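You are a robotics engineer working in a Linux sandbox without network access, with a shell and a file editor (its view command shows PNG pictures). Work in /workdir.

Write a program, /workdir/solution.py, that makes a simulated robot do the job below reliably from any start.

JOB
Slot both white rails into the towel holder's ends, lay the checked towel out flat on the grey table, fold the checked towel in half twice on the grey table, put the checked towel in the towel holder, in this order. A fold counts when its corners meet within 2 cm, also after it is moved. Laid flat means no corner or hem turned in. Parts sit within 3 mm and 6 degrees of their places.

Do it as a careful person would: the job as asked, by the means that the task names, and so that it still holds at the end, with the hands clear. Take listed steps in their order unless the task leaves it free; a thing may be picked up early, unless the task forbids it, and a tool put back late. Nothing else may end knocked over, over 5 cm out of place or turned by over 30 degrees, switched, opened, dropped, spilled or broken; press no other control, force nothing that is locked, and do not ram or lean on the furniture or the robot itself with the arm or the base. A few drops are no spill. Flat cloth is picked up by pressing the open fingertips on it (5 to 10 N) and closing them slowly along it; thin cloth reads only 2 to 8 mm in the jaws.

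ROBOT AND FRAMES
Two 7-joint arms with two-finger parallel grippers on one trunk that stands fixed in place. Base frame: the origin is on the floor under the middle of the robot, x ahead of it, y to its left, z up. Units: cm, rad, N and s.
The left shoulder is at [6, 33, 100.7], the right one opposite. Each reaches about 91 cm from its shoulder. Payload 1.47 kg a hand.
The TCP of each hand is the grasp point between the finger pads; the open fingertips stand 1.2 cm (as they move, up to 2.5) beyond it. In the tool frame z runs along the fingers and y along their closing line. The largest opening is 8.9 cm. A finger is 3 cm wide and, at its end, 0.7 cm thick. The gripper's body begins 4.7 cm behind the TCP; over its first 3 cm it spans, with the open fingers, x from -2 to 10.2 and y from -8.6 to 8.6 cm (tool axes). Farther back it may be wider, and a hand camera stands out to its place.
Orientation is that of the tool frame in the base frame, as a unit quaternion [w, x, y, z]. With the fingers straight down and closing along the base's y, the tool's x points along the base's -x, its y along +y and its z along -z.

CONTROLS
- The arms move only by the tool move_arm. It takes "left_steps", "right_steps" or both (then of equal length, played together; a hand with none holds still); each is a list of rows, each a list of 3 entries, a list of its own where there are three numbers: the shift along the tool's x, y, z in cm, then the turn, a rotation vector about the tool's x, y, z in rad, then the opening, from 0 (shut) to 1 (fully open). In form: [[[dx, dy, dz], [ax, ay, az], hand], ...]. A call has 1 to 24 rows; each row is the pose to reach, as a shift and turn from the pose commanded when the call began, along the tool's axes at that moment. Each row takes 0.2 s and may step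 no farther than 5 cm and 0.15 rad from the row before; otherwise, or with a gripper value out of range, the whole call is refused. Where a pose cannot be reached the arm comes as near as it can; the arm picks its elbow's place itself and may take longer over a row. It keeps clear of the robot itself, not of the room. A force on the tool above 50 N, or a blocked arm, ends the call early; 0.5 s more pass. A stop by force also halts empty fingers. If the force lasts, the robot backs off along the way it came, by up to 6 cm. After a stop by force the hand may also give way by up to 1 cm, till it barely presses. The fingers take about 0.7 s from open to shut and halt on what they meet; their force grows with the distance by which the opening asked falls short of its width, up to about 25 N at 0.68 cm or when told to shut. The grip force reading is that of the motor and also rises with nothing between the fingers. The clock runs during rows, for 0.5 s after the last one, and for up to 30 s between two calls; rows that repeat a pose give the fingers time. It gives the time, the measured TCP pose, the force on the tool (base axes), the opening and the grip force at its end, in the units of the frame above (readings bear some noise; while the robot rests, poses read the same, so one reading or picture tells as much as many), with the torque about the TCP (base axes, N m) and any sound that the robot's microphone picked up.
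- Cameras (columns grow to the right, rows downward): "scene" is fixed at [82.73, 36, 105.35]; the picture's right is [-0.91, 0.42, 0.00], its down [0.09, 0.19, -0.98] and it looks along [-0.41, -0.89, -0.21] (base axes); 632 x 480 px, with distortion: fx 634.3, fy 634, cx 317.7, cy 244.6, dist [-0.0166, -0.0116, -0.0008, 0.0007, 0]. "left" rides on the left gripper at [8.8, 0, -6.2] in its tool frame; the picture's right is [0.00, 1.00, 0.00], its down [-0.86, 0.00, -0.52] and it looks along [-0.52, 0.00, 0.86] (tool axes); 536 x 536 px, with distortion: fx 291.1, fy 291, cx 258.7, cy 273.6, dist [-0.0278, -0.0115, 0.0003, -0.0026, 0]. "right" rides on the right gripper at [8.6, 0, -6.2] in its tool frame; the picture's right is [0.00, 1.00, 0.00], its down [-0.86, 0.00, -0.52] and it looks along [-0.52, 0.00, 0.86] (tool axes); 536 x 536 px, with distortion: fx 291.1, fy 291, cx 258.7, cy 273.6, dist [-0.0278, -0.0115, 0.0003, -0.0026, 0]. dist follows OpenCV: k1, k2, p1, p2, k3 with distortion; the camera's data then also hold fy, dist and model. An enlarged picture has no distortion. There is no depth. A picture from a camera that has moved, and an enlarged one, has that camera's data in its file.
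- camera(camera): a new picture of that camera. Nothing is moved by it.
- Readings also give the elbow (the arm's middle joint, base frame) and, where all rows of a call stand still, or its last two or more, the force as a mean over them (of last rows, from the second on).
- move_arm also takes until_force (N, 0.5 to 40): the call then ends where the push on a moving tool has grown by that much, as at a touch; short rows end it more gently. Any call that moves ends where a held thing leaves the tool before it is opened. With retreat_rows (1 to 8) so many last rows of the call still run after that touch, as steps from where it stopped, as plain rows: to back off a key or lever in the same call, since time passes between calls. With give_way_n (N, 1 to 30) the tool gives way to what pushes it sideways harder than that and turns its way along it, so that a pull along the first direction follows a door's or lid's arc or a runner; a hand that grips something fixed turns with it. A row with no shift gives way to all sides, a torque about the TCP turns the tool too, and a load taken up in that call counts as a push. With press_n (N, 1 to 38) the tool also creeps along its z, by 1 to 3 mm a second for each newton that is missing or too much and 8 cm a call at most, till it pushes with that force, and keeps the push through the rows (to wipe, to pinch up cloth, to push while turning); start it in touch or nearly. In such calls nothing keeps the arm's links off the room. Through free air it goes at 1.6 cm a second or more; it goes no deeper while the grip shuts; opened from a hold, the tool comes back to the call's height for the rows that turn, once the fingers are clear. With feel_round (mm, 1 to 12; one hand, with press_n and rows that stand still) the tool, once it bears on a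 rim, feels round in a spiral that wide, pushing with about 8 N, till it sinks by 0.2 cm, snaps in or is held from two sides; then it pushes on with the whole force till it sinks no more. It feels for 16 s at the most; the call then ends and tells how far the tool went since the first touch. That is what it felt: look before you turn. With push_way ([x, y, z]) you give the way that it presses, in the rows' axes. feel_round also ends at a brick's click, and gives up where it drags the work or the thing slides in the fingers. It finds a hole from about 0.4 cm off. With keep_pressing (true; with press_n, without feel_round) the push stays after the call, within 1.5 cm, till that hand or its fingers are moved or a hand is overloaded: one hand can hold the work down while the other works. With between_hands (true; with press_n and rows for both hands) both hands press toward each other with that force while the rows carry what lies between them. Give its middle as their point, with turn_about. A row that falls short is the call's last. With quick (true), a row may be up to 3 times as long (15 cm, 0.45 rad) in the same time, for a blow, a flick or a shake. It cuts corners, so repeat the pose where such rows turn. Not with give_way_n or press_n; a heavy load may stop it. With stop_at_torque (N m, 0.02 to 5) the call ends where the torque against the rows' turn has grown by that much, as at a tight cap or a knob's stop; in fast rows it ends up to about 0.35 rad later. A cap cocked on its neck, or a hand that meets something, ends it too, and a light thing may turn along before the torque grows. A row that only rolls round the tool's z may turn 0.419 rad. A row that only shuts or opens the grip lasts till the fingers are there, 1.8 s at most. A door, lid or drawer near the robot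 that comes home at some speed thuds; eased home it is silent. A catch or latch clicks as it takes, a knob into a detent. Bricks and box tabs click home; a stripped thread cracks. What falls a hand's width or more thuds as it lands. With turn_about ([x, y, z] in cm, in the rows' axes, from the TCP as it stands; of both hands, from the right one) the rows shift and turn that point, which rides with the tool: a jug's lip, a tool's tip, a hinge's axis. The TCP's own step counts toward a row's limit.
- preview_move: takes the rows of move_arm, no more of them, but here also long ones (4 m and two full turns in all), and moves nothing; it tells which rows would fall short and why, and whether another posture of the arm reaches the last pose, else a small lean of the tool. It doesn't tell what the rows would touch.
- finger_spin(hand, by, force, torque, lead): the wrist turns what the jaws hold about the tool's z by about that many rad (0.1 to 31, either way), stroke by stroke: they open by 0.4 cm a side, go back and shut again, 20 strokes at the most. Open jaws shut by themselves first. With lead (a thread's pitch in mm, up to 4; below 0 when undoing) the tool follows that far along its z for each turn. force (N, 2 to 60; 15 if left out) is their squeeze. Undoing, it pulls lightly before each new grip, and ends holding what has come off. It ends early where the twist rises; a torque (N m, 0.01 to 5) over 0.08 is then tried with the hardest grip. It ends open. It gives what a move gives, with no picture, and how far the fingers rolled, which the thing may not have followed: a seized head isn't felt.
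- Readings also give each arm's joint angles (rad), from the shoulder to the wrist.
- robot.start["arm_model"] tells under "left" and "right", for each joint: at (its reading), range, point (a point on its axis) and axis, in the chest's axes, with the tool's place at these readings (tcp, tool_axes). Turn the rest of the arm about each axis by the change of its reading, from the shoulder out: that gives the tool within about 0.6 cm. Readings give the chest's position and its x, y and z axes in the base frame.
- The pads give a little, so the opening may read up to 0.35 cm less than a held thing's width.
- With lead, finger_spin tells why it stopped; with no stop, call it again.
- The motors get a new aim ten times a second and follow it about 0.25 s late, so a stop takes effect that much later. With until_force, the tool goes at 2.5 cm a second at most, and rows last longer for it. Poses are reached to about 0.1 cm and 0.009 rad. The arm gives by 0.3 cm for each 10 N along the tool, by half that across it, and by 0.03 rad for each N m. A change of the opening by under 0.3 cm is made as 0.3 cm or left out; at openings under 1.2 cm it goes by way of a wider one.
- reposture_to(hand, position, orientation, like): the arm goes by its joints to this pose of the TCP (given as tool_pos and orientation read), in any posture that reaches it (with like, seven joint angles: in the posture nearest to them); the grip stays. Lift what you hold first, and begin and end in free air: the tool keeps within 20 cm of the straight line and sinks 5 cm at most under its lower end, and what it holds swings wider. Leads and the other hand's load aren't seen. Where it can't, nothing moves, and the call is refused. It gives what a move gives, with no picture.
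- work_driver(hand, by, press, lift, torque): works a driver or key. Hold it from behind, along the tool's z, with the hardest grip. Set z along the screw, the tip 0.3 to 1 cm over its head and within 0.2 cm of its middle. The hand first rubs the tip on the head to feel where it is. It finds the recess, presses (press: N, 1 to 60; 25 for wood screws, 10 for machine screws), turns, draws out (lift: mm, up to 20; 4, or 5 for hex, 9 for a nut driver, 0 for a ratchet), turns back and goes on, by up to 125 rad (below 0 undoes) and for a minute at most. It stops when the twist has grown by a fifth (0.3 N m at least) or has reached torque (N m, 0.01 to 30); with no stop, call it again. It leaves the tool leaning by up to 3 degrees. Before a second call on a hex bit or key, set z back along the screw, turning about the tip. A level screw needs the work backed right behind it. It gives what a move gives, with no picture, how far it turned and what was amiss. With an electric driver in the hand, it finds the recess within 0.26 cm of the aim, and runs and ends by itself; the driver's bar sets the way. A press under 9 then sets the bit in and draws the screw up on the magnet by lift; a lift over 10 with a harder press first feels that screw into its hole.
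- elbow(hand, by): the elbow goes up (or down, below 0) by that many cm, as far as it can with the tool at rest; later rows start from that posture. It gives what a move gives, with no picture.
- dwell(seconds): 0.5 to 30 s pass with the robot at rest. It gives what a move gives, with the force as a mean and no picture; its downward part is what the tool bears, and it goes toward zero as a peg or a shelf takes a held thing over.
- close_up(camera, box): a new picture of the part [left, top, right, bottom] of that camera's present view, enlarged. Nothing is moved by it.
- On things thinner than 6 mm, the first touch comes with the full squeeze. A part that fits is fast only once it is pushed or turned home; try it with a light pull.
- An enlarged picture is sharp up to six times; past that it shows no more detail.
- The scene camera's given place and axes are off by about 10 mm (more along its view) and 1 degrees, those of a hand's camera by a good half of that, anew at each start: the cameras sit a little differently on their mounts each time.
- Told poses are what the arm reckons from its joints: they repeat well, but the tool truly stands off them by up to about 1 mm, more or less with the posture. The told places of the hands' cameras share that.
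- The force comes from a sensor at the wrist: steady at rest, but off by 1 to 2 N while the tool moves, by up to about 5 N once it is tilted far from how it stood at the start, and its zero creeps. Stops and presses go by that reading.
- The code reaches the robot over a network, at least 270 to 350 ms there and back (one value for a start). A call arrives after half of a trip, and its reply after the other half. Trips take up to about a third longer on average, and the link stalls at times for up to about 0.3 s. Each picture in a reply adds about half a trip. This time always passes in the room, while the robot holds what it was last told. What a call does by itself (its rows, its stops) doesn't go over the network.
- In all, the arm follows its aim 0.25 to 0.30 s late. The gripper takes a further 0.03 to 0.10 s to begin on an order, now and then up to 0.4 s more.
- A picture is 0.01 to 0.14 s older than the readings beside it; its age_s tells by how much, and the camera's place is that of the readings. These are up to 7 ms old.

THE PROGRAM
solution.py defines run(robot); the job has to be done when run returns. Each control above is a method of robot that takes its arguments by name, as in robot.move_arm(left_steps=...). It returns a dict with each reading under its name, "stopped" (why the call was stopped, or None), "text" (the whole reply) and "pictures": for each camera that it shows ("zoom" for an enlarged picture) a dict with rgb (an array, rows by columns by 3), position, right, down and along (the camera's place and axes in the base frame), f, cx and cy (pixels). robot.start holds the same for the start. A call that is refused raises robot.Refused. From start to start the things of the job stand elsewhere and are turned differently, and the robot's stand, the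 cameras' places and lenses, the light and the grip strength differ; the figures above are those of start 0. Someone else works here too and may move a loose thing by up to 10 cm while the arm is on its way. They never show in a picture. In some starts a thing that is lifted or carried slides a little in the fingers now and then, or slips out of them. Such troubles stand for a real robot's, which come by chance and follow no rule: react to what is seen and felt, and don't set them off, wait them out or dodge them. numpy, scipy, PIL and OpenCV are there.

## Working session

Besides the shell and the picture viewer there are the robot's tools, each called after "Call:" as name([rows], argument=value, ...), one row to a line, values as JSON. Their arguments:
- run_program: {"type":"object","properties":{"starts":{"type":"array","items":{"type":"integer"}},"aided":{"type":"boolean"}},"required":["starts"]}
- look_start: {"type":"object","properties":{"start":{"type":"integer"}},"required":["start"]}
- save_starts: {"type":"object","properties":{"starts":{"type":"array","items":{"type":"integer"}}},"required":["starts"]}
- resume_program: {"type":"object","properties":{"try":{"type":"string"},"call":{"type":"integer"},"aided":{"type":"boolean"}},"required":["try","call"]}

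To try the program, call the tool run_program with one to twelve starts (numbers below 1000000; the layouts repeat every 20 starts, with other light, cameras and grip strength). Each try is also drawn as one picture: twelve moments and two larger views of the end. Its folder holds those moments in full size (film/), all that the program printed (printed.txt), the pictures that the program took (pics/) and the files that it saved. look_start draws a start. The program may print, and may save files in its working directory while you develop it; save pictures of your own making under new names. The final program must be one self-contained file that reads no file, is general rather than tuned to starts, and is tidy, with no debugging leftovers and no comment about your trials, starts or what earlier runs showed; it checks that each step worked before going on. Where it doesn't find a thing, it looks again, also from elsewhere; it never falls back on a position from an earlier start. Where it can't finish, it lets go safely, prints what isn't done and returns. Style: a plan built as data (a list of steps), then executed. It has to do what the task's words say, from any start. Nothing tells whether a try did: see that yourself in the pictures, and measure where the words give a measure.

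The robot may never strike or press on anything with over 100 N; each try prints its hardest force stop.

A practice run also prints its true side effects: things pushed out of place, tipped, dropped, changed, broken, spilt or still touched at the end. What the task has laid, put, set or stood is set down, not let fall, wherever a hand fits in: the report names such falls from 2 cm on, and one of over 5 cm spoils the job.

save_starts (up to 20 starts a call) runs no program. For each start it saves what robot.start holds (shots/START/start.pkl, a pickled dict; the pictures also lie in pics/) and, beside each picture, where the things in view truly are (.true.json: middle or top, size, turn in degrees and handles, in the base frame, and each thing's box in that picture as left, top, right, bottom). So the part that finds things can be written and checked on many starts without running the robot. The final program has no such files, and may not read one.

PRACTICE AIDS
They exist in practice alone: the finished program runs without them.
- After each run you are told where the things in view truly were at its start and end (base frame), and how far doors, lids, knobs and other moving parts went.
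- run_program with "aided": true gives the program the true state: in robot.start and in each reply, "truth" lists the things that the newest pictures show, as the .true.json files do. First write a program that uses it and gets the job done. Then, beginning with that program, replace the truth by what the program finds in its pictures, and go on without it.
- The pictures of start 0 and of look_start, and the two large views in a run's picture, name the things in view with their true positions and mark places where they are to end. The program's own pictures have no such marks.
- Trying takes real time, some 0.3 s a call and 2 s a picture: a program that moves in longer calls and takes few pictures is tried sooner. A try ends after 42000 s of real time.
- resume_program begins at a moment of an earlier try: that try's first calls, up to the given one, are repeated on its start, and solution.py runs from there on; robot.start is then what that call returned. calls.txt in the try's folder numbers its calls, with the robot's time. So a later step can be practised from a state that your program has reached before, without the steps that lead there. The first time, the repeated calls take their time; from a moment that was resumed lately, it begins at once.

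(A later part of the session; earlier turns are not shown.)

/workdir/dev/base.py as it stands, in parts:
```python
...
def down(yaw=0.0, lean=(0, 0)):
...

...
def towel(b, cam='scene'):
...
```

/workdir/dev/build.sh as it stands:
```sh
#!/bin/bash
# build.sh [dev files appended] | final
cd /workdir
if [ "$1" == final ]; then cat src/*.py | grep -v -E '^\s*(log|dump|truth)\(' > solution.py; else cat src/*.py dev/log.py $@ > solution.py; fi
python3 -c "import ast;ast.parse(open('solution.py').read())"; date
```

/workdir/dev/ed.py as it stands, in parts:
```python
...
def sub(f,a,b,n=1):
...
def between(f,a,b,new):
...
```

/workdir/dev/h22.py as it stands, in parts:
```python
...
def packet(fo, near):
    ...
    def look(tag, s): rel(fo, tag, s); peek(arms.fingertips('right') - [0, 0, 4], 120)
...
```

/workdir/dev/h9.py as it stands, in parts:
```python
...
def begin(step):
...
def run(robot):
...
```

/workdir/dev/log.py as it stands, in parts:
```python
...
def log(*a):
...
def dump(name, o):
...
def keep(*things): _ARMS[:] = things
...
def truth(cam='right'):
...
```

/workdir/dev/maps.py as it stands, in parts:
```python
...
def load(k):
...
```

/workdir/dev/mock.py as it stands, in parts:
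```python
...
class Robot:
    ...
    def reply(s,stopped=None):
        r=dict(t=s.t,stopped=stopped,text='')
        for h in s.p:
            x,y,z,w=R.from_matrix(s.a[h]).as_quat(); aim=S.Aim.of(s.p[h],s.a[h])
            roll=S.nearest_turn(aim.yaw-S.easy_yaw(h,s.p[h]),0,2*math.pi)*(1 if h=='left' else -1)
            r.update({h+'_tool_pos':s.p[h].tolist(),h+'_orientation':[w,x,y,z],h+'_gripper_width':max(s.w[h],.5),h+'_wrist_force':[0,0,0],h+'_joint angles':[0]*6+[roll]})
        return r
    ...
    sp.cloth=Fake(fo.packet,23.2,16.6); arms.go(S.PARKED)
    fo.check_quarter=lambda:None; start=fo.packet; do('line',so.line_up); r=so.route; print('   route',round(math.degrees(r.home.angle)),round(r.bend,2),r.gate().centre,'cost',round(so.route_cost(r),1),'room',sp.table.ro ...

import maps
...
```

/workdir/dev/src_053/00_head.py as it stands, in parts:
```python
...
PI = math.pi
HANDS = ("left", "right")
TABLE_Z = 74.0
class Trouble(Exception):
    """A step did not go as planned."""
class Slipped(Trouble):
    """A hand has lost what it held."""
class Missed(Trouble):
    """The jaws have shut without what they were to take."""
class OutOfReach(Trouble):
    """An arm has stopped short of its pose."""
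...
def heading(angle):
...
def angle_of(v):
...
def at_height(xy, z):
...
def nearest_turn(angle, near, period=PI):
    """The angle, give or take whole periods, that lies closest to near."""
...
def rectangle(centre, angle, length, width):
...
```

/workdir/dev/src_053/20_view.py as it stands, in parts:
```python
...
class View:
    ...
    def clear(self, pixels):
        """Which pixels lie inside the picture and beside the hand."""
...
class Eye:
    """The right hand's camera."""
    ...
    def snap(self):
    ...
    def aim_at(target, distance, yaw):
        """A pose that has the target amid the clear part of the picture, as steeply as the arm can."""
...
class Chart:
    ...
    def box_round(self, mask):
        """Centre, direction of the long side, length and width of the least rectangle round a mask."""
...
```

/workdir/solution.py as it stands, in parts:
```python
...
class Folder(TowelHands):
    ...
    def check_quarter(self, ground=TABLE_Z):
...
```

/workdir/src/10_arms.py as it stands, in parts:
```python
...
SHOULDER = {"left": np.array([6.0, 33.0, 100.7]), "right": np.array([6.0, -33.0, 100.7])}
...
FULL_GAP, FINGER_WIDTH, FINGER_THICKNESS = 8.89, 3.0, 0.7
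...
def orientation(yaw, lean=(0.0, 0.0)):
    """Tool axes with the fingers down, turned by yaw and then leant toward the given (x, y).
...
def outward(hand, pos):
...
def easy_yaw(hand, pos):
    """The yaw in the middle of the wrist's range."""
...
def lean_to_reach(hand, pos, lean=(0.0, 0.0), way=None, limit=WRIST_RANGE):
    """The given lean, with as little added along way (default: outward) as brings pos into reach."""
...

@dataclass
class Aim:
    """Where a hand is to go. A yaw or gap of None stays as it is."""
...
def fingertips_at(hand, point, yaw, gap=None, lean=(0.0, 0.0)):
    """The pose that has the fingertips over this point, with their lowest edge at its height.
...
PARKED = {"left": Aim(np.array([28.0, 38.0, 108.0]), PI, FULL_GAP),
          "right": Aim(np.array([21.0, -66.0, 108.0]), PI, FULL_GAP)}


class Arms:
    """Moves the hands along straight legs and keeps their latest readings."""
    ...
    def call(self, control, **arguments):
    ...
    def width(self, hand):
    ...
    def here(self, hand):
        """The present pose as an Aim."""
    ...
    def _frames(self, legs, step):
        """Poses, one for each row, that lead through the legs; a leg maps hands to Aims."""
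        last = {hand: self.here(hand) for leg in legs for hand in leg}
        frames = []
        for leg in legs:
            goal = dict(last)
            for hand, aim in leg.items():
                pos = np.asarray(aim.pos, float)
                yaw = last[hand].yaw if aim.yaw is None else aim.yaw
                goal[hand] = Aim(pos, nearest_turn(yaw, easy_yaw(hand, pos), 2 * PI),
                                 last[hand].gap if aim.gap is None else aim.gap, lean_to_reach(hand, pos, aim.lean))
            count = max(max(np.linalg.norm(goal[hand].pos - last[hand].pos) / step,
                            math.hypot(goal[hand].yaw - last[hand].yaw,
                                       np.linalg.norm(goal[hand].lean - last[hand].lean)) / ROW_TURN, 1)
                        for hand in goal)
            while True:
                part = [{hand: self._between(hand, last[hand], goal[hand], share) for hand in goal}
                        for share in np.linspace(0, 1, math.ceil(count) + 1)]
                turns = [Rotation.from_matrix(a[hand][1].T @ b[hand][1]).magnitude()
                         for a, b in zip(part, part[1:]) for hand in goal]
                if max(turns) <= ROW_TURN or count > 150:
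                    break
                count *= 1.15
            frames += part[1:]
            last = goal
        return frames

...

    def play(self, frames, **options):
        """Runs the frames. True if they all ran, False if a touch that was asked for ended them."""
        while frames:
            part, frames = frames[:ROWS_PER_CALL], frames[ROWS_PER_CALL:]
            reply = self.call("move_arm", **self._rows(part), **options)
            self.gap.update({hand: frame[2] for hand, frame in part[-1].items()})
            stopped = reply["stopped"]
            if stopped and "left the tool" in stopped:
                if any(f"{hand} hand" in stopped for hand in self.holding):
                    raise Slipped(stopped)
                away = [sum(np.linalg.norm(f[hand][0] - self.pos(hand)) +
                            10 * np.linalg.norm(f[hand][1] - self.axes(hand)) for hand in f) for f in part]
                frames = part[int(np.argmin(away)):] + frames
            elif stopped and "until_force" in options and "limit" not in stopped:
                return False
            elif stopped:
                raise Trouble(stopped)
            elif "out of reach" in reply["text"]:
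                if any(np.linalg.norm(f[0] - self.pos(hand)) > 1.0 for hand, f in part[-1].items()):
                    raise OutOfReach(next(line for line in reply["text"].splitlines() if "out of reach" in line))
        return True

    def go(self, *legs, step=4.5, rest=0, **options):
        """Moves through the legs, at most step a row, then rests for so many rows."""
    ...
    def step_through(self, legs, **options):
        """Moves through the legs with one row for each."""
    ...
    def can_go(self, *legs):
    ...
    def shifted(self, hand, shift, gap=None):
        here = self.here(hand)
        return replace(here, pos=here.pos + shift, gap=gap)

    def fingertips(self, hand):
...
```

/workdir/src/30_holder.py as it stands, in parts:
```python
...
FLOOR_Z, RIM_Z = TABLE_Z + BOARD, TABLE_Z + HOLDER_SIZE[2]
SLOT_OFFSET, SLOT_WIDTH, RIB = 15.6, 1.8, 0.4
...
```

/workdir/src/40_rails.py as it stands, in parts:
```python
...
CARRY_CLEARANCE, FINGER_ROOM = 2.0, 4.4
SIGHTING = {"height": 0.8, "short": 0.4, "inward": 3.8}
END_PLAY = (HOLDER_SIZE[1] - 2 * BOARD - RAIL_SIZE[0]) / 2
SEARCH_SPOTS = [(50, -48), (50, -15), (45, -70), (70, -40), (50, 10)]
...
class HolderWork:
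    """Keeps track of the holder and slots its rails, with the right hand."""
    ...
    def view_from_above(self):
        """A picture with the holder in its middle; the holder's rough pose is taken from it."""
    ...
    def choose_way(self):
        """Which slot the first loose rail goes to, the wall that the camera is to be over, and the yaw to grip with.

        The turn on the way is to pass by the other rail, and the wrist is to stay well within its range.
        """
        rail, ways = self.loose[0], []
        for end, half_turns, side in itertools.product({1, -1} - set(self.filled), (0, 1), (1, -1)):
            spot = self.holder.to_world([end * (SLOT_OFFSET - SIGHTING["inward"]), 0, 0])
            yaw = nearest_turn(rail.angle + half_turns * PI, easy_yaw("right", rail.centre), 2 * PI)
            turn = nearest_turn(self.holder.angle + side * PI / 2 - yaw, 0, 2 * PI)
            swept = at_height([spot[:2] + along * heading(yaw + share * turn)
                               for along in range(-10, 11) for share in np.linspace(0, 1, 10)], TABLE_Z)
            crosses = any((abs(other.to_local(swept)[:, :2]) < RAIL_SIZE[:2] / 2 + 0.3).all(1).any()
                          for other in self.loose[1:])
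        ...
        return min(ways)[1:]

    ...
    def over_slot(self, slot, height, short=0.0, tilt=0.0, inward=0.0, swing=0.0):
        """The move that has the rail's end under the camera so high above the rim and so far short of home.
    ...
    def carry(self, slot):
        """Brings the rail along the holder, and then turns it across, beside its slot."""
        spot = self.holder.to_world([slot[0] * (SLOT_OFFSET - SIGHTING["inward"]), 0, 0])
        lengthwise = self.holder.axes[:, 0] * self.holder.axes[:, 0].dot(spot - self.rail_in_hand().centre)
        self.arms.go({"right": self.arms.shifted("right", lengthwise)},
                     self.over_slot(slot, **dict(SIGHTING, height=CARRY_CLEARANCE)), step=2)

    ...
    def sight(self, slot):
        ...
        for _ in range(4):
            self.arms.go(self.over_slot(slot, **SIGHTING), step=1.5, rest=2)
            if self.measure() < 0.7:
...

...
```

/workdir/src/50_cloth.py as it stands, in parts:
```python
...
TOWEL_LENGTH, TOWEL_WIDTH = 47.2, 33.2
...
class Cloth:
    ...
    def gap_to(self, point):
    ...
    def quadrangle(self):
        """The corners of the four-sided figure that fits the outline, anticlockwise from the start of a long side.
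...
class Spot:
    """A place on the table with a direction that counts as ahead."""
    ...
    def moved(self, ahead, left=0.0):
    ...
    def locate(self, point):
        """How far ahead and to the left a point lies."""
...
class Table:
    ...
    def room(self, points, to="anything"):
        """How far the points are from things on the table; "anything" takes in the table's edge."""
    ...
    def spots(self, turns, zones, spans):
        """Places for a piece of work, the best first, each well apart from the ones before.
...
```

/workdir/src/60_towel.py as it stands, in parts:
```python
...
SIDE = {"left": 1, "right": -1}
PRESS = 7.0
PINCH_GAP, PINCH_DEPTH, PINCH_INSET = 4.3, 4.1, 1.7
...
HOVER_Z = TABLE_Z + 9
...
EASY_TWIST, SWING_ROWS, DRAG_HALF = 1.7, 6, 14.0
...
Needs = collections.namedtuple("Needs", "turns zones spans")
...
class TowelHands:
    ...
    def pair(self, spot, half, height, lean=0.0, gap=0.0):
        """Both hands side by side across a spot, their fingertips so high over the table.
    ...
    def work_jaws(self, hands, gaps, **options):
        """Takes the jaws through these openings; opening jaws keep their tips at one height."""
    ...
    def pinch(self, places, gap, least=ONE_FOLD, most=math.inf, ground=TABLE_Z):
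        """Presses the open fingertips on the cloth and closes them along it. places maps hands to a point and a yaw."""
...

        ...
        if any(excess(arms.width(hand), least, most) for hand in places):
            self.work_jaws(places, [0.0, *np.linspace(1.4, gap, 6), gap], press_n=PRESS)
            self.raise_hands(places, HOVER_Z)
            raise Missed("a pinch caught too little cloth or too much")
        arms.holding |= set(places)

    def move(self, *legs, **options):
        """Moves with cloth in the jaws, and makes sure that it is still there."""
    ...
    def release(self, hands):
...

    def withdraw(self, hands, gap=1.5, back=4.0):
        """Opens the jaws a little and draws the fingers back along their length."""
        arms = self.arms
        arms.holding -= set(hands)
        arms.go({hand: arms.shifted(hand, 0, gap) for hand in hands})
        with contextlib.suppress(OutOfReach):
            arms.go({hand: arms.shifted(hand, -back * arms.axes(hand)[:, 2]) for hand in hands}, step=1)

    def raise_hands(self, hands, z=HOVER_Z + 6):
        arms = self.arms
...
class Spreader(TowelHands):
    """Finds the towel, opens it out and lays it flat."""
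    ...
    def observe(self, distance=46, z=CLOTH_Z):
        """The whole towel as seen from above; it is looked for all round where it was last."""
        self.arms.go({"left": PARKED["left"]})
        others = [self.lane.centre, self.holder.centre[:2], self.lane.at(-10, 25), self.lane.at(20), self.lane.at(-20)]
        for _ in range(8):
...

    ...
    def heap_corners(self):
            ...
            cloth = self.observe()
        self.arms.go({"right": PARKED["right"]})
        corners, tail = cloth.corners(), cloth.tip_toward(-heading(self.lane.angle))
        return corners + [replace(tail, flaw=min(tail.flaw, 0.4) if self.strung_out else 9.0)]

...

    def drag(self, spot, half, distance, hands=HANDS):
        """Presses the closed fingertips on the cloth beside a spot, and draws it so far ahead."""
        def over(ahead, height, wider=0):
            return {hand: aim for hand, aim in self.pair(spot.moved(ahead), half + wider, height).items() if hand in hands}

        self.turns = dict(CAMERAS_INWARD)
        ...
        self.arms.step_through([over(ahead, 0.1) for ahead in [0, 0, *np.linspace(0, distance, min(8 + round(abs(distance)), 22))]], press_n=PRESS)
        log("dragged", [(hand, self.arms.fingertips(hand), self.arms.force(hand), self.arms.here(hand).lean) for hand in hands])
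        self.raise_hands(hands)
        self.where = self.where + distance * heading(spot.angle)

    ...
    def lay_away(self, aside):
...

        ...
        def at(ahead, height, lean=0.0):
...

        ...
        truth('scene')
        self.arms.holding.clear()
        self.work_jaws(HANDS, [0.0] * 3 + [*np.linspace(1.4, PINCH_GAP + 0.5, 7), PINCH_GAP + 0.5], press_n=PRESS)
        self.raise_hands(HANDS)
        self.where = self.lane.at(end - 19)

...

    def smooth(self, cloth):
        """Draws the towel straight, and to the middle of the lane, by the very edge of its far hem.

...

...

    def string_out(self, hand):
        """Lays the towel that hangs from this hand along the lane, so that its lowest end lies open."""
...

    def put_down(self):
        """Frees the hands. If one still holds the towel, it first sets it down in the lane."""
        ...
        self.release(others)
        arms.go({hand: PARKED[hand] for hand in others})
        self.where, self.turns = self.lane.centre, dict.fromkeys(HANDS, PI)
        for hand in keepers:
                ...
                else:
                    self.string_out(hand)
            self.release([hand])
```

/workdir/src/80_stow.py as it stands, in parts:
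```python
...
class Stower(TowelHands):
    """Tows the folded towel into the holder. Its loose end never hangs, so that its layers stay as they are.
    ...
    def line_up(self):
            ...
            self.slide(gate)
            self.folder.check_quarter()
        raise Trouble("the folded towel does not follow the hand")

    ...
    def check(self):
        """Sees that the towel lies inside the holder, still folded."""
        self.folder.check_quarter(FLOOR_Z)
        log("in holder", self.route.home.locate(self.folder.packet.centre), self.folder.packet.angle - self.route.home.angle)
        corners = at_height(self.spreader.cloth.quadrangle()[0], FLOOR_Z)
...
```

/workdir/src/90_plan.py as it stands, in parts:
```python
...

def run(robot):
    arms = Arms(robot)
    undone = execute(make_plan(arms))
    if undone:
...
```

```bash
cd /workdir; cp -r src tmp/src_078; cat dev/ed.py; cat > tmp/e1.py <<'EOF'
from ed import *
A='src/10_arms.py'
sub(A,'''          "right": Aim(np.array([21.0, -66.0, 108.0]), PI, FULL_GAP)}
''','''          "right": Aim(np.array([21.0, -66.0, 108.0]), PI, FULL_GAP)}
PLAIN_POSTURE = {"left": [-0.2, 0.0, 0.0, 2.1, 0.0, 1.2, 0.0], "right": [-1.1, -0.2, 0.0, 2.1, 0.0, 1.2, 0.0]}
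CLEAR_Z = 98.0
''')
sub(A,'''                yaw = last[hand].yaw if aim.yaw is None else aim.yaw
                goal[hand] = Aim(pos, nearest_turn(yaw, easy_yaw(hand, pos), 2 * PI),
                                 last[hand].gap if aim.gap is None else aim.gap, lean_to_reach(hand, pos, aim.lean))
''','''                yaw = last[hand].yaw if aim.yaw is None else nearest_turn(aim.yaw, easy_yaw(hand, pos), 2 * PI)
                goal[hand] = Aim(pos, yaw, last[hand].gap if aim.gap is None else aim.gap, lean_to_reach(hand, pos, aim.lean))
''')
sub(A,'''    def play(self, frames, **options):
        """Runs the frames. True if they all ran, False if a touch that was asked for ended them."""
''','''    def _away(self, frame):
        """How far the hands are from a frame; a radian counts as 5 cm."""
        return max(math.dist(pos, self.pos(hand)) + 5 * Rotation.from_matrix(axes.T @ self.axes(hand)).magnitude()
                   for hand, (pos, axes, _) in frame.items())

    def play(self, frames, **options):
        """Runs the frames. True if they all ran, False if a touch that was asked for ended them.

        After a row that falls just short, the rest still run.
        """
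''')
sub(A,'''            stopped = reply["stopped"]
''','''            stopped, reached = reply["stopped"], min(range(len(part)), key=lambda k: self._away(part[k]))
''')
sub(A,'''                away = [sum(np.linalg.norm(f[hand][0] - self.pos(hand)) +
                            10 * np.linalg.norm(f[hand][1] - self.axes(hand)) for hand in f) for f in part]
                frames = part[int(np.argmin(away)):] + frames
''','''                frames = part[reached:] + frames
''')
sub(A,'''                if any(np.linalg.norm(f[0] - self.pos(hand)) > 1.0 for hand, f in part[-1].items()):
                    raise OutOfReach(next(line for line in reply["text"].splitlines() if "out of reach" in line))
''','''                log("SHORT", reply["t"], reached, len(part), self._away(part[reached]), [line for line in reply["text"].splitlines() if "out of reach" in line], [reply[hand + "_joint angles"] for hand in part[0]])
                if self._away(part[reached]) > 1.8:
                    raise OutOfReach(next(line for line in reply["text"].splitlines() if "out of reach" in line))
                frames = part[reached + 1:] + frames
''')
sub(A,'''        here = self.here(hand)
        return replace(here, pos=here.pos + shift, gap=gap)
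''','''        """The Aim that moves a hand by a shift without turning it."""
        return Aim(self.pos(hand) + shift, None, gap, self.here(hand).lean)

    def is_parked(self, hand):
        joints = np.subtract(self.readings[hand + "_joint angles"], PLAIN_POSTURE[hand])
        return math.dist(self.pos(hand), PARKED[hand].pos) < 2 and abs(joints[:6]).max() < 1.0

    def park(self, hands=HANDS):
        """Lifts these hands and takes them aside. An arm that has got twisted goes back to its plain posture."""
        hands = [hand for hand in hands if not self.is_parked(hand)]
        if hands:
            with contextlib.suppress(OutOfReach):
                self.go({hand: self.shifted(hand, [0, 0, max(0.0, CLEAR_Z - self.pos(hand)[2])]) for hand in hands},
                        {hand: PARKED[hand] for hand in hands})
        for hand in itertools.filterfalse(self.is_parked, hands):
            log("REPOSTURE", hand, self.readings["t"], self.pos(hand), self.readings[hand + "_joint angles"])
            x, y, z, w = Rotation.from_matrix(orientation(PARKED[hand].yaw)).as_quat()
            self.call("reposture_to", hand=hand, position=PARKED[hand].pos.tolist(), orientation=[w, x, y, z], like=PLAIN_POSTURE[hand])
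            log("   ->", self.readings["t"], self.pos(hand), self.readings[hand + "_joint angles"])
''')
V='src/20_view.py'
sub(V,'''        with contextlib.suppress(OutOfReach):
            self.arms.go({"right": self.aim_at(at_height(target, TABLE_Z), distance, yaw)}, rest=1)
        return self.snap()
''','''        leg = {"right": self.aim_at(at_height(target, TABLE_Z), distance, yaw)}
        try:
            self.arms.go(leg, rest=1)
        except OutOfReach:
            self.arms.park(["right"])
            with contextlib.suppress(OutOfReach):
                self.arms.go(leg, rest=1)
        return self.snap()
''')
R='src/40_rails.py'
sub(R,'''SIGHTING = {"height": 0.8, "short": 0.4, "inward": 3.8}
''','''SIGHT_HEIGHT, SIGHT_SHORT, SIGHT_INWARD = 0.8, 0.4, 3.8
''')
sub(R,'''end * (SLOT_OFFSET - SIGHTING["inward"])''','''end * (SLOT_OFFSET - SIGHT_INWARD)''')
sub(R,'''slot[0] * (SLOT_OFFSET - SIGHTING["inward"])''','''slot[0] * (SLOT_OFFSET - SIGHT_INWARD)''')
sub(R,'''self.over_slot(slot, **dict(SIGHTING, height=CARRY_CLEARANCE))''','''self.over_slot(slot, CARRY_CLEARANCE, SIGHT_SHORT, inward=SIGHT_INWARD)''')
sub(R,'''self.over_slot(slot, **SIGHTING)''','''self.over_slot(slot, SIGHT_HEIGHT, SIGHT_SHORT, inward=SIGHT_INWARD)''')
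T='src/60_towel.py'
sub(T,'''            self.work_jaws(places, [0.0, *np.linspace(1.4, gap, 6), gap], press_n=PRESS)
            self.raise_hands(places, HOVER_Z)
            raise Missed("a pinch caught too little cloth or too much")
        arms.holding |= set(places)
''','''            self.unpinch(places, gap, HOVER_Z)
            raise Missed("a pinch caught too little cloth or too much")
        arms.holding |= set(places)

    def unpinch(self, hands, gap, z=HOVER_Z + 6):
        """Opens the jaws while they press, which draws the pinched ridge flat again, and lifts the hands."""
        self.arms.holding -= set(hands)
        self.work_jaws(hands, [0.0] * 3 + [*np.linspace(1.4, gap, 7), gap], press_n=PRESS)
        self.raise_hands(hands, z)
''')
sub(T,'''    def withdraw(self, hands, gap=1.5, back=4.0):
        """Opens the jaws a little and draws the fingers back along their length."""
        arms = self.arms
        arms.holding -= set(hands)
        arms.go({hand: arms.shifted(hand, 0, gap) for hand in hands})
        with contextlib.suppress(OutOfReach):
            arms.go({hand: arms.shifted(hand, -back * arms.axes(hand)[:, 2]) for hand in hands}, step=1)

''','')
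sub(T,'''        self.arms.go({"left": PARKED["left"]})
''','''        self.arms.park(["left"])
''')
sub(T,'''        self.arms.go({"right": PARKED["right"]})
''','''        self.arms.park(["right"])
''')
sub(T,'''    def drag(self, spot, half, distance, hands=HANDS):
        """Presses the closed fingertips on the cloth beside a spot, and draws it so far ahead."""
        def over(ahead, height, wider=0):
            return {hand: aim for hand, aim in self.pair(spot.moved(ahead), half + wider, height).items() if hand in hands}
''','''    def drag(self, spot, half, distance):
        """Presses the closed fingertips on the cloth beside a spot, and draws it so far ahead."""
        def over(ahead, height, wider=0):
            return self.pair(spot.moved(ahead), half + wider, height)
''')
sub(T,'''self.arms.here(hand).lean) for hand in hands])
        self.raise_hands(hands)
''','''self.arms.here(hand).lean) for hand in HANDS])
        self.raise_hands(HANDS)
''')
sub(T,'''        self.arms.holding.clear()
        self.work_jaws(HANDS, [0.0] * 3 + [*np.linspace(1.4, PINCH_GAP + 0.5, 7), PINCH_GAP + 0.5], press_n=PRESS)
        self.raise_hands(HANDS)
''','''        self.unpinch(HANDS, PINCH_GAP + 0.5)
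''')
s=open(T).read(); i=s.index('    def smooth(self, cloth):'); j=s.index('    def string_out')
s=s[:i]+'''    def far_hem(self, cloth):
        """The middle of the laid towel's far hem, facing outward, and how far a part of that hem lags behind."""
        right, left = sorted(sorted(cloth.quadrangle()[0], key=lambda corner: self.lane.locate(corner)[0])[2:],
                             key=lambda corner: self.lane.locate(corner)[1])
        hem = Spot((left + right) / 2, angle_of(left - right) - PI / 2)
        right, *between, left = (cloth.outline[np.argsort(np.linalg.norm(cloth.outline - hem.at(0, aside), axis=1))[:20]].mean(0)
                                 for aside in np.linspace(-DRAG_HALF, DRAG_HALF, 9))
        hem = Spot((left + right) / 2, angle_of(left - right) - PI / 2)
        if math.cos(hem.angle - self.lane.angle) < 0.9:
            raise Missed("the towel lies askew")
        log("far hem", hem.centre, hem.angle, np.linalg.norm(left - right), [hem.locate(point)[0] for point in between])
        return hem, -min(hem.locate(point)[0] for point in between)

    def smooth(self, cloth):
        """Draws the towel straight, and to the middle of the lane, by the very edge of its far hem."""
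        hem = self.far_hem(cloth)[0]
        slack = TOWEL_LENGTH - side_lengths(cloth.quadrangle()[0])[::2].min()
        short = TOWEL_LENGTH / 2 - self.lane.locate(hem.centre)[0]
        log("smooth", slack, short)
        self.drag(hem.moved(-0.8), DRAG_HALF, np.clip(max(short, slack + 2), 3, 16))

    def uncurl(self, cloth):
        """If a part of the far hem stands up, draws the towel back, so that it falls over outward."""
        hem, lag = self.far_hem(cloth)
        if lag > 0.55:
            self.drag(hem.moved(-15), DRAG_HALF - 1.5, -4.5)
        else:
            self.smooth(cloth)

    @staticmethod
    def is_flat(cloth):
        corners, stray = cloth.quadrangle()
        log("flat?", side_lengths(corners), stray, [cloth.gap_to(corner) for corner in corners], corners.ravel())
        return (stray < 0.75 and max(cloth.gap_to(corner) for corner in corners) < 1.1 and
                (abs(side_lengths(corners) - [TOWEL_LENGTH + 0.15, TOWEL_WIDTH] * 2) < [0.65, 0.9] * 2).all())

    def lay_flat(self):
        """Lays the towel down and smooths it, again and again, till it is seen to be flat."""
        remedies = []
        for _ in range(11):
            cloth = self.observe()
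            truth()
            if self.is_flat(cloth):
                return
            remedies = remedies or [self.relay, self.uncurl, self.smooth, self.smooth]
            try:
                remedies.pop(0)(cloth)
            except (Missed, Slipped) as trouble:
                log("remedy failed", repr(trouble))
                remedies.clear()
                self.put_down()
        raise Trouble("the towel does not come to lie flat")

'''+s[j:]
open(T,'w').write(s)
sub(T,'''        arms.go({hand: PARKED[hand] for hand in others})
''','''        arms.park(others)
''')
sub(T,'''                    self.string_out(hand)
            self.release([hand])
''','''                    self.string_out(hand)
            self.release([hand])
        arms.park(keepers)
''')
sub('src/50_cloth.py','''@dataclass
class Corner:''','''def side_lengths(corners):
    return np.linalg.norm(corners - np.roll(corners, -1, 0), axis=1)


@dataclass
class Corner:''')
EOF
PYTHONPATH=dev python3 tmp/e1.py; python3 dev/f2.py 078 | cut -c1-200 | head -70
```

```text
import os
os.chdir('/workdir')
def sub(f,a,b,n=1):
    s=open(f).read(); assert a in s,(f,a); open(f,'w').write(s.replace(a,b) if n==0 else s.replace(a,b,n))
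def between(f,a,b,new):
    s=open(f).read(); i=s.index(a); j=s.index(b,i) if b else len(s); open(f,'w').write(s[:i]+new+s[j:])
078_start221 slides 0 slips 0 f1 0.6 0.4 33.6 33.4 Pr0.45 m0.45 Pl0.63 [0.5 0.6 29.8 29.9] m0.59/0.45 [1.4 0.7 1.8 0.4] m0.45/0.38 [2.1 0.7 2.4 0.7] m0.45/0.38 [2.1 0.6 2.4 0.7] [0.7 1. 0.9 0.7]
078_start227 slides 2 slips 0 f1 0.6 0.2 33.7 33.3 Pr0.57 m0.53 Pl0.46 [0.2 0.3 29.7 29.8] m0.23/0.53 [13.2 12.6 2.4 13.5] m0.23/0.49 [20.3 18.8 2.2 10.5] m0.23/0.49 [19.3 19.1 2. 12.8] [21.7 17.6 0.5
078_start228 slides 0 slips 0 f1 0.5 0.2 33.8 33.4 Pr0.52 m0.52 Pl0.52 [0.3 0.4 30. 30.] m0.52/0.52 [0.5 0.4 1. 0.4] m0.43/0.49 [2.2 0.5 2.3 0.9] m0.43/0.49 [2.1 0.4 2.2 0.8] [0.9 0.8 0.7 0.6]
078_start230 slides 0 slips 0 f1 2.6 4.4 33.3 33.5 Pr0.81 m0.28 Pl0.36 [2.6 5.3 32.7 33.3] Pl0.36 [2.3 6.8 30.8 33.] Pl0.59 [2.3 8.7 25.1 29.6] m0.28/0.28 [2. 8.8 6.6 4.5] m0.28/0.28 [2.8 7.6 3.1 4.4]
078_start231 slides 0 slips 0 f1 0.9 0.6 33.6 33.3 Pr0.45 m0.45 Pl0.4 [0.8 0.7 29.6 29.5] m0.25/0.45 [12.7 11.6 2.9 11.3] m0.25/0.4 [14.3 19. 1.8 9.8] T
078_start235 slides 0 slips 0 f1 1. 0.2 33.2 33.2 Pr0.53 m0.53 Pl0.72 [1. 0.3 29.9 30.] m0.72/0.53 [1.5 1. 0.2 2.4] m0.6/0.48 [2.3 0.8 0.5 3.1] m0.6/0.48 [2.3 0.9 0.5 3.1] [1.3 0.9 0.4 1.3]
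```

```bash
cd /workdir; cat > src/70_folds.py <<'EOF'
# ---------------------------------------------------------------- folding the towel

CREASE_GAP, CREASE_INSET = 4.8, 1.8
RIDGE_LIFT = 4.0
TWO_LAYERS_PINCHED, TWO_LAYERS_HUNG = 0.47, 0.33
BRUSH, LOW_LEAN = 11.0, 0.75


@dataclass
class Fold:
    """How a fold is made: the hands pinch the crease at both ends, lift it and lay it down toward the robot.

    turn is the hands' yaw against the way ahead, and landing tells what the place needs where the towel is laid.
    lean is how far the hands lie back as the towel first touches: the less it bends there, the less its layers shift.
    A double towel is laid down in one quick stroke, which gives its layers no time to shift.
    """
    double: bool
    turn: float
    lean: float
    landing: Needs


FIRST_FOLD = Fold(False, PI / 2, 0.6, Needs(
    (0.5, 1.1),
    (("anything", 3.5, (12, 15, 17, 17)), ("low things", 2, (18, 0, 18, 17)), ("tall things", 2, (22, 20, 25, 17))),
    ((SHOULDER["left"], (10, 0), 40, 67), (SHOULDER["right"], (-10, 0), 34, 67), (SHOULDER["right"], (-19, 15), 28, 99),
     (np.zeros(2), (-19, 15), 28, 99), (SHOULDER["left"], (23, 15), 40, 78), (SHOULDER["right"], (23, -15), 40, 78))))
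SECOND_FOLD = Fold(True, 3 * PI / 2, 1.4, Needs(
    (-0.35, 0.1),
    (("anything", 5, (9, 15, 14, 12)), ("low things", 2, (20, 0, 13, 13)), ("tall things", 2, (22, 9, 13, 21))),
    ((SHOULDER["left"], (20, 10), 40, 77), (SHOULDER["right"], (20, -10), 40, 77), (SHOULDER["left"], (-8, 10), 50, 99),
     (SHOULDER["right"], (-8, -10), 45, 99), (np.zeros(2), (-8, 0), 46, 99))))

Outline = collections.namedtuple("Outline", "ground distance length width stray taper")
HALF = Outline(TABLE_Z + 0.4, 36, 34.8, 24.6, 1.6, 1.5)
QUARTER = Outline(TABLE_Z + 0.8, 30, 24.6, 17.7, 1.0, 1.0)
STOWED = Outline(FLOOR_Z + 0.8, 30, 26.0, 18.5, 1.3, 1.5)


class Folder(TowelHands):
    """Folds the flat towel. packet is where it lies after a fold, facing along the crease to the left."""

    def __init__(self, arms, spreader):
        super().__init__(arms)
        self.spreader = spreader
        self.packet = self.crease = self.half = self.flap = None

    def find_crease(self, fold):
        """Finds the line that halves the towel's long sides; gives where the hands are to pinch it, along those sides."""
        corners = self.spreader.cloth.quadrangle()[0]
        ends, sides = (corners[[0, 2]] + corners[[1, 3]]) / 2, corners[[0, 3]] - corners[[1, 2]]
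        self.crease = Spot(ends.mean(0), nearest_turn(angle_of(ends[1] - ends[0]) - PI / 2, 0))
        self.half = np.linalg.norm(ends[1] - ends[0]) / 2 - CREASE_INSET
        self.flap = np.linalg.norm(sides, axis=1).mean() / 2
        self.turns = dict.fromkeys(HANDS, fold.turn + nearest_turn(angle_of(sides.sum(0)) - self.crease.angle, 0))
        log("crease", self.crease.centre, math.degrees(self.crease.angle), "skew", 1000 * (self.turns["left"] - fold.turn))
        self.arms.go(self.pair(self.crease, self.half + 4, 21, gap=CREASE_GAP))
        return {hand: (self.crease.at(0, SIDE[hand] * self.half), self.crease.angle + self.turns[hand]) for hand in HANDS}

    def pinch_single(self):
        self.pinch(self.find_crease(FIRST_FOLD), CREASE_GAP)
        truth('scene')

    def pinch_double(self):
        """Raises a ridge in both layers from the edge where they are joined, and then pinches it at the hems.

        If the lower layer is not caught, the ridge is laid flat again.
        """
        places = self.find_crease(SECOND_FOLD)
        point, yaw = places["right"]
        self.pinch({"right": places["right"]}, CREASE_GAP)
        span = 2 * self.half - 3
        lifted = self.crease.at(0, span - math.sqrt(span**2 - RIDGE_LIFT**2) - self.half)
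        self.move({"right": fingertips_at("right", at_height(lifted, TABLE_Z + 0.3 + RIDGE_LIFT), yaw, 0.0)}, step=1.4)
        if self.arms.width("right") > TWO_LAYERS_HUNG:
            for wider in (0.0, 0.3, 0.6):
                with contextlib.suppress(Missed):
                    self.pinch({"left": places["left"]}, CREASE_GAP + wider, TWO_LAYERS_PINCHED)
                    truth('scene')
                    return
                truth('scene')
        self.move({"right": fingertips_at("right", at_height(point, TABLE_Z + 0.4), yaw, 0.0)}, step=1.4)
        self.unpinch(["right"], CREASE_GAP)
        raise Missed("the jaws do not catch the lower layer")

    def fold_path(self, fold, landing, lean):
        """The legs that carry the hanging towel to a landing, those that brush it down there, and those of a jerk.

        The jerk takes up the slack that friction would leave in the outer layers. Each stage of the last two
        is a way ahead of where the crease is to lie, a height and a lean.
        """
        crease, drop, low = self.crease, self.flap - 1.2, min(lean, LOW_LEAN)
        end = landing.moved(-drop / 2)
        start = end.moved(drop + BRUSH + 3)
        carry = [self.pair(Spot(crease.centre + share * (start.centre - crease.centre), crease.angle + share * (start.angle - crease.angle)),
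                           self.half, drop + 4, share**2 * lean) for share in np.linspace(0, 1, 5)]
        brush = [(drop + BRUSH + 2, drop + 1.2, lean)]
        jerk = [(3.5, 2, low), (1.5, 1.2, low), (0.5, 1, low), (0, 0.8, low)]
        if fold.double:
            jerk[:0] = [(drop + 2, drop - 5, lean), (9.5, 4, (lean + low) / 2), (7.5, 1.5, low), (7.5, 1.5, low),
                        (10, 2.3, low), (13, 3, low), (13, 3, low)]
        else:
            brush += [(drop + 2, drop - 3.5, lean), (9, 3.5, (lean + low) / 2), (7.5, 1.5, low), (13, 3, low)]
        return carry, *([self.pair(end.moved(ahead), self.half, height, leant) for ahead, height, leant in part] for part in (brush, jerk))

    def choose_landing(self, fold):
        """The best place for the folded towel that the arms can follow it to, and the lean that they manage there."""
        landings = list(self.spreader.table.spots(*fold.landing))
        for k, less in sorted(itertools.product(range(len(landings)), range(4)), key=lambda way: way[0] + 5 * way[1]):
            way = landings[k], fold.lean * (1 - 0.15 * less)
            if self.arms.can_go(*itertools.chain(*self.fold_path(fold, *way))):
                return way
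        return landings[0], 0.3

    def fold(self, fold):
        """Lifts the pinched crease and lays the towel down."""
        landing, lean = self.choose_landing(fold)
        log("landing", landing.centre, math.degrees(landing.angle), lean)
        carry, brush, jerk = self.fold_path(fold, landing, lean)
        self.move(carry[0], step=2.5)
        truth('scene')
        if fold.double and min(self.arms.width(hand) for hand in HANDS) < TWO_LAYERS_HUNG:
            raise Slipped("the lower layer has left the jaws")
        self.move(*carry[1:], step=2, rest=3)
        self.move(*brush, step=2)
        truth('scene')
        self.arms.step_through(jerk, quick=True)
        log("laid", [self.arms.readings[hand + "_joint angles"] for hand in HANDS])
        truth('scene')
        self.leave(heading(landing.angle))
        self.spreader.where, self.packet = landing.centre, Spot(landing.centre, landing.angle + PI / 2)

    def leave(self, ahead):
        """Opens the jaws a little, draws the fingers back off the crease, and takes the hands up and away."""
        arms = self.arms
        arms.holding.clear()
        arms.go({hand: arms.shifted(hand, 0, 1.5) for hand in HANDS})
        with contextlib.suppress(OutOfReach):
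            arms.go({hand: arms.shifted(hand, -4 * arms.axes(hand)[:, 2]) for hand in HANDS}, step=1)
        with contextlib.suppress(OutOfReach):
            arms.go({hand: arms.shifted(hand, at_height(6 * ahead, 16)) for hand in HANDS})
        log("left", [arms.readings[hand + "_joint angles"] for hand in HANDS])
        arms.park()

    def check(self, outline):
        """Sees that the folded towel has no more than the outline that it has when its corners meet."""
        cloth = self.spreader.observe(outline.distance, outline.ground)
        corners, stray = cloth.quadrangle()
        self.packet = Spot(corners.mean(0), nearest_turn(angle_of((corners[[0, 3]] - corners[[1, 2]]).sum(0)), self.packet.angle))
        dump("packet", self.packet)
        sides, (length, width) = side_lengths(corners), cloth.chart.box_round(cloth.mask)[2:]
        log("folded", sides, stray, (length, width), corners.ravel())
        truth()
        if stray > outline.stray or length > outline.length or width > outline.width or abs(sides[1] - sides[3]) > outline.taper:
            raise Trouble("the towel's corners do not meet")
        if outline is not STOWED and self.spreader.table.room(corners, "low things").min() < 0:
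            raise Trouble("the folded towel does not lie on the bare table")


EOF
cat > tmp/e2.py <<'EOF'
from ed import *
S='src/80_stow.py'
sub(S,'''            self.folder.check_quarter()
''','''            self.folder.check(QUARTER)
''')
sub(S,'''        self.folder.check_quarter(FLOOR_Z)
''','''        self.folder.check(STOWED)
''')
P='src/90_plan.py'
between(P,'@dataclass','def run(robot)','''PATIENCE = 2400.0


@dataclass
class Step:
    """act raises Trouble unless it has worked. The hands are then freed, and the work goes back to a named step.

    Where back_to names several, they take turns from one failure to the next.
    """
    name: str
    act: Callable
    free_hands: Callable
    back_to: list
    tries: int = 8


def clear_away(arms):
    """Opens both hands and takes them away from the work."""
    arms.holding.clear()
    arms.go({hand: arms.shifted(hand, 0, FULL_GAP) for hand in HANDS})
    arms.park()


def make_plan(arms):
    eye = Eye(arms)
    work, spreader = HolderWork(arms, eye), Spreader(arms, eye)
    folder = Folder(arms, spreader)
    stower = Stower(arms, folder, work)
    clear, put_down = partial(clear_away, arms), spreader.put_down
    log(keep(arms, eye, work, spreader, folder, stower))
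    begin_, rails, survey = "take the hands aside", "find the rails", "find room on the table"
    hang, flat, stowed = "take the towel by a corner", "lay the towel flat", "see that it lies folded in the holder"
    half, quarter = "see that the first fold meets", "see that the second fold meets"
    return [
        Step(begin_, arms.park, clear, [begin_]),
        Step("calibrate the camera", work.calibrate, clear, [begin_]),
        Step(rails, work.inspect, clear, [rails]),
        Step("slot the first rail", partial(work.fill, 1), clear, [rails]),
        Step("slot the second rail", partial(work.fill, 2), clear, [rails]),
        Step(survey, lambda: spreader.survey(work.holder), clear, [survey]),
        Step(hang, spreader.take_corner, put_down, [hang]),
        Step("take the opposite corner", spreader.take_diagonal, put_down, [hang], 12),
        Step("take it by a hem", spreader.take_hem, put_down, [hang], 12),
        Step("lay it down by that hem", spreader.lay_back, put_down, [hang]),
        Step(flat, spreader.lay_flat, put_down, [hang]),
        Step("pinch its middle", folder.pinch_single, put_down, [flat]),
        Step("fold it in half", partial(folder.fold, FIRST_FOLD), put_down, [hang]),
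        Step(half, partial(folder.check, HALF), clear, [flat]),
        Step("pinch its new middle", folder.pinch_double, put_down, [half, flat], 12),
        Step("fold it in half again", partial(folder.fold, SECOND_FOLD), put_down, [hang]),
        Step("look at the holder again", stower.confirm_holder, clear, [rails]),
        Step(quarter, partial(folder.check, QUARTER), clear, [hang]),
        Step("slide the folded towel up to the holder", stower.line_up, clear, [quarter]),
        Step("gather its closed edge", stower.scoop, clear, [quarter]),
        Step("draw it into the holder", stower.tow, put_down, [quarter]),
        Step(stowed, stower.check, clear, [hang]),
        Step("take the hands clear", clear, clear, [stowed]),
    ]


def execute(plan, arms):
    """Works through the plan; gives the steps that are left undone."""
    names, failures, index = [step.name for step in plan], collections.Counter(), 0
    while index < len(plan):
        step = plan[index]
        try:
            log(begin(step))
            step.act()
            index += 1
        except Trouble as trouble:
            print(f"Could not {step.name}: {trouble}.")
            log("TROUBLE", repr(trouble))
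            with contextlib.suppress(Trouble):
                step.free_hands()
            index = names.index(step.back_to[failures[step.name] % len(step.back_to)])
            failures[step.name] += 1
            if failures[step.name] == step.tries or arms.readings["t"] > PATIENCE:
                break
    return plan[index:]


''')
sub(P,'begin_','aside',0)
sub(P,'execute(make_plan(arms))','execute(make_plan(arms), arms)')
sub(P,'''            park(arms)
''','''            clear_away(arms)
''')
sub('dev/mock.py','S.park(arms)','S.clear_away(arms)')
sub('dev/mock.py','fo.check_quarter=lambda:None','fo.check=lambda o:None')
sub('dev/mock.py',"[0]*6+[roll]","S.PLAIN_POSTURE[h][:6]+[roll]")
EOF
PYTHONPATH=dev python3 tmp/e2.py; bash dev/build.sh; python3 dev/undef.py; cd dev; python3 mock.py $(cat all.txt) 2>&1 | cut -c1-220 | head -70
```

```text
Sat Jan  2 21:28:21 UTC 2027
undefined set()
unused {'peek', 'restore'}
unknown attrs set()
059_start200 lane [ 58.   -10.17] 4 edge 29.0
   lies at [0. 0.]  L1 [ 51.   -13.17] 28  L2 [ 56.   -10.17] 0
   route -3 1.1 [ 77.77 -28.4 ] cost 3.8 room 4.242640687119285
059_start201 lane [ 49.   -16.36] 4 edge 19.0
   lies at [1. 0.]  L1 [ 49.   -16.36] 28  L2 [ 56.   -17.36] 0
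   route -12 0.8 [ 76.29 -41.66] cost 2.0 room 0.5
059_start202 lane [ 53.   -11.76] -4 edge 24.0
   lies at [0. 0.]  L1 [49.   -7.76] 60  L2 [ 56.   -12.76] 0
   route 88 0.0 [ 41.96 -17.25] cost 0.0 room 3.5
059_start203 lane [49.   -7.75] -4 edge 19.0
   lies at [0. 0.]  L1 [49.   -9.75] 12  L2 [ 56.   -10.75] 0
   route 102 0.0 [ 42.37 -15.49] cost 0.0 room 4.0
056_start164 lane [51.   -2.59] 12 edge 19.5
   lies at [0. 0.]  L1 [51.   -7.59] 40  L2 [56.   -2.59] -8
   route -16 0.95 [ 76.82 -32.04] cost 2.8 room 0.5
057_start185 lane [57.   -9.37] -4 edge 29.0
   lies at [0. 0.]  L1 [52.   -5.37] 60  L2 [56.   -7.37] 0
   route -7 1.05 [ 77.33 -21.02] cost 3.4 room 4.242640687119285
059_start206 lane [47.   -5.52] -4 edge 19.0
   lies at [0. 0.]  L1 [60.   -2.52] 24  L2 [57.   -8.52] 0
   route 71 0.0 [ 58.39 -14.29] cost 0.0 room 3.640054944640259
059_start207 lane [61.   -7.14] -4 edge 34.0
   lies at [-0.  0.]  L1 [55.   -6.14] 24  L2 [56.   -3.14] -8
   route 127 -0.35 [ 45.6  -14.71] cost 0.4 room 0.5
059_start208 lane [63.    6.48] -12 edge 34.0
   lies at [0. 0.]  L1 [53.   12.48] 20  L2 [59.    7.48] -12
   route 143 -0.85 [44.4   5.65] cost 2.2 room 2.0
059_start209 lane [49.   -7.16] -4 edge 19.0
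   lies at [0. 0.]  L1 [ 56.   -12.16] 56  L2 [56.   -8.16] 0
   route 66 0.0 [ 54.98 -18.95] cost 0.0 room 3.8078865529319543
057_start190 lane [ 52.  -13.2] 0 edge 24.0
   lies at [0. 0.]  L1 [ 52.  -12.2] 36  L2 [56.  -9.2] 0
   route 168 -1.05 [ 35.96 -25.79] cost 3.3 room 1.0
059_start211 lane [ 58.   -19.48] 4 edge 29.0
   lies at [0. 0.]  L1 [ 52.   -12.48] 36  L2 [ 55.   -13.48] 0
   route -2 1.3 [ 77.1  -31.39] cost 5.2 room 4.0
057_start192 lane [57.    3.47] 0 edge 29.0
   lies at [0. 0.]  L1 [50.    3.47] 28  L2 [59.    2.47] -4
   route 11 0.85 [73.73 -6.95] cost 2.2 room 3.905124837953327
059_start213 lane [ 45.   -23.31] -4 edge 19.0
   lies at [0. 0.]  L1 [ 45.   -22.31] 0   fold2 22 ['left twist 2.5']
  L2 [ 58.   -24.31] 4
   route 81 0.0 [ 52.39 -27.75] cost 0.0 room 4.0
059_start214 lane [54.    3.38] 0 edge 24.0
   lies at [0. 0.]  L1 [47.    7.38] 32  L2 [59.    2.38] -4
   route 71 0.0 [59.42 -7.49] cost 0.0 room 3.5355339059327378
057_start195 lane [53.   -9.62] 0 edge 24.0
   lies at [0. 0.]  L1 [ 51.   -11.62] 36  L2 [56.   -4.62] -8
   route 16 0.95 [ 76.89 -21.57] cost 3.0 room 4.0
056_start177 lane [48.   -7.36] 0 edge 19.0
   lies at [0. 0.]  L1 [54.   -3.36] 24  L2 [56.   -8.36] 0
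   route 0 1.15 [ 76.13 -15.6 ] cost 4.2 room 4.031128874149275
053_start158 lane [54.   -8.82] 4 edge 24.0
   lies at [0. 0.]  L1 [51.   -7.82] 40  L2 [55.   -3.82] -8
   route 31 0.1 [ 78.57 -30.09] cost 0.1 room 3.0
057_start199 lane [54.    1.57] 0 edge 24.0
   lies at [0. 0.]  L1 [54.   -4.43] 52  L2 [56.   -3.43] -8
   route 140 -0.75 [35.13 -4.33] cost 1.7 room 2.0
```

```bash
cd /workdir; python3 - <<'EOF'
import json
t=json.load(open('shots/0/pics/000_scene.true.json'))
print(type(t)); 
for x in (t if isinstance(t,list) else t.get('things',t)): print({k:v for k,v in x.items() if k!='box'})
EOF
cat > dev/h23.py <<'EOF'
def run(robot):
    global TWO_LAYERS_HUNG, truth
    TWO_LAYERS_HUNG = -1
    truth = lambda *a: None
    arms = Arms(robot); make_plan(arms)
    _, eye, work, sp, fo, so = _ARMS
    h = [t for t in robot.start['truth'] if t['name'] == 'towel holder' and 'centre' in t][0]
    arms.park(); log('parked', [arms.readings[k + '_joint angles'] for k in HANDS])
    work.view_from_above()
    sp.survey(work.holder)
    class Fake:
        def __init__(s, spot, l, w): s.c = rectangle(spot.centre, spot.angle, l, w)
        def quadrangle(s): return s.c, 0
    sp.cloth = Fake(sp.lane, 47.4, 33.2)
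    for fold in (FIRST_FOLD, SECOND_FOLD):
        try:
            places = fo.find_crease(fold)
            arms.go({hand: fingertips_at(hand, at_height(p, TABLE_Z + 8), y, 0.0) for hand, (p, y) in places.items()})
            fo.fold(fold)
            log('parked', arms.readings['t'], [arms.readings[k + '_joint angles'] for k in HANDS])
            eye.look(fo.packet.centre, 33)
            log('looked', arms.readings['t'], arms.pos('right'), arms.readings['right_joint angles'])
            sp.cloth = Fake(fo.packet, 33.2, 23.6)
        except Trouble as e:
            log('TROUBLE', repr(e)); print(repr(e)); break
EOF
bash dev/build.sh dev/h23.py
```

```text
<class 'dict'>
{'name': 'towel holder', 'centre': [51.0, -52.3, 76.5], 'size': [23.0, 34.0, 5.0], 'yaw': -93.0, 'tilt': 0, 'foot_top_z': [74.0, 79.0]}
{'name': 'white rail', 'centre': [51.2, -48.7, 76.9], 'size': [21.2, 1.4, 4.2], 'yaw': -3.0, 'tilt': 0, 'foot_top_z': [74.8, 79.0]}
{'name': 'white rail', 'centre': [50.8, -55.9, 76.9], 'size': [21.2, 1.4, 4.2], 'yaw': -3.0, 'tilt': 0, 'foot_top_z': [74.8, 79.0]}
{'name': 'checked towel', 'centre': [56.0, -15.2, 76.3], 'corners': [[52.2, -7.1, 74.5], [45.1, -21.4, 74.3], [66.9, -18.4, 78.8], [69.2, -6.7, 74.1]], 'top_z': 80.1, 'own_corners': [[46.2, -16.8, 74.1], [52.9, -24.6, 74.9], [69.2, -6.7, 74.1], [50.2, -18.6, 78.7]], 'lies_open': 0.18}
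{'name': 'grey table', 'top': [68.5, -28.0, 74.0], 'size': [139.0, 78.0], 'yaw': 90.0}
{'name': 'laundry tub', 'centre': [60.1, 22.3, 78.2], 'size': [20.0, 32.0, 8.5], 'yaw': -87.0, 'tilt': 0, 'foot_top_z': [74.0, 82.5]}
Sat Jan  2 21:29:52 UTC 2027
```

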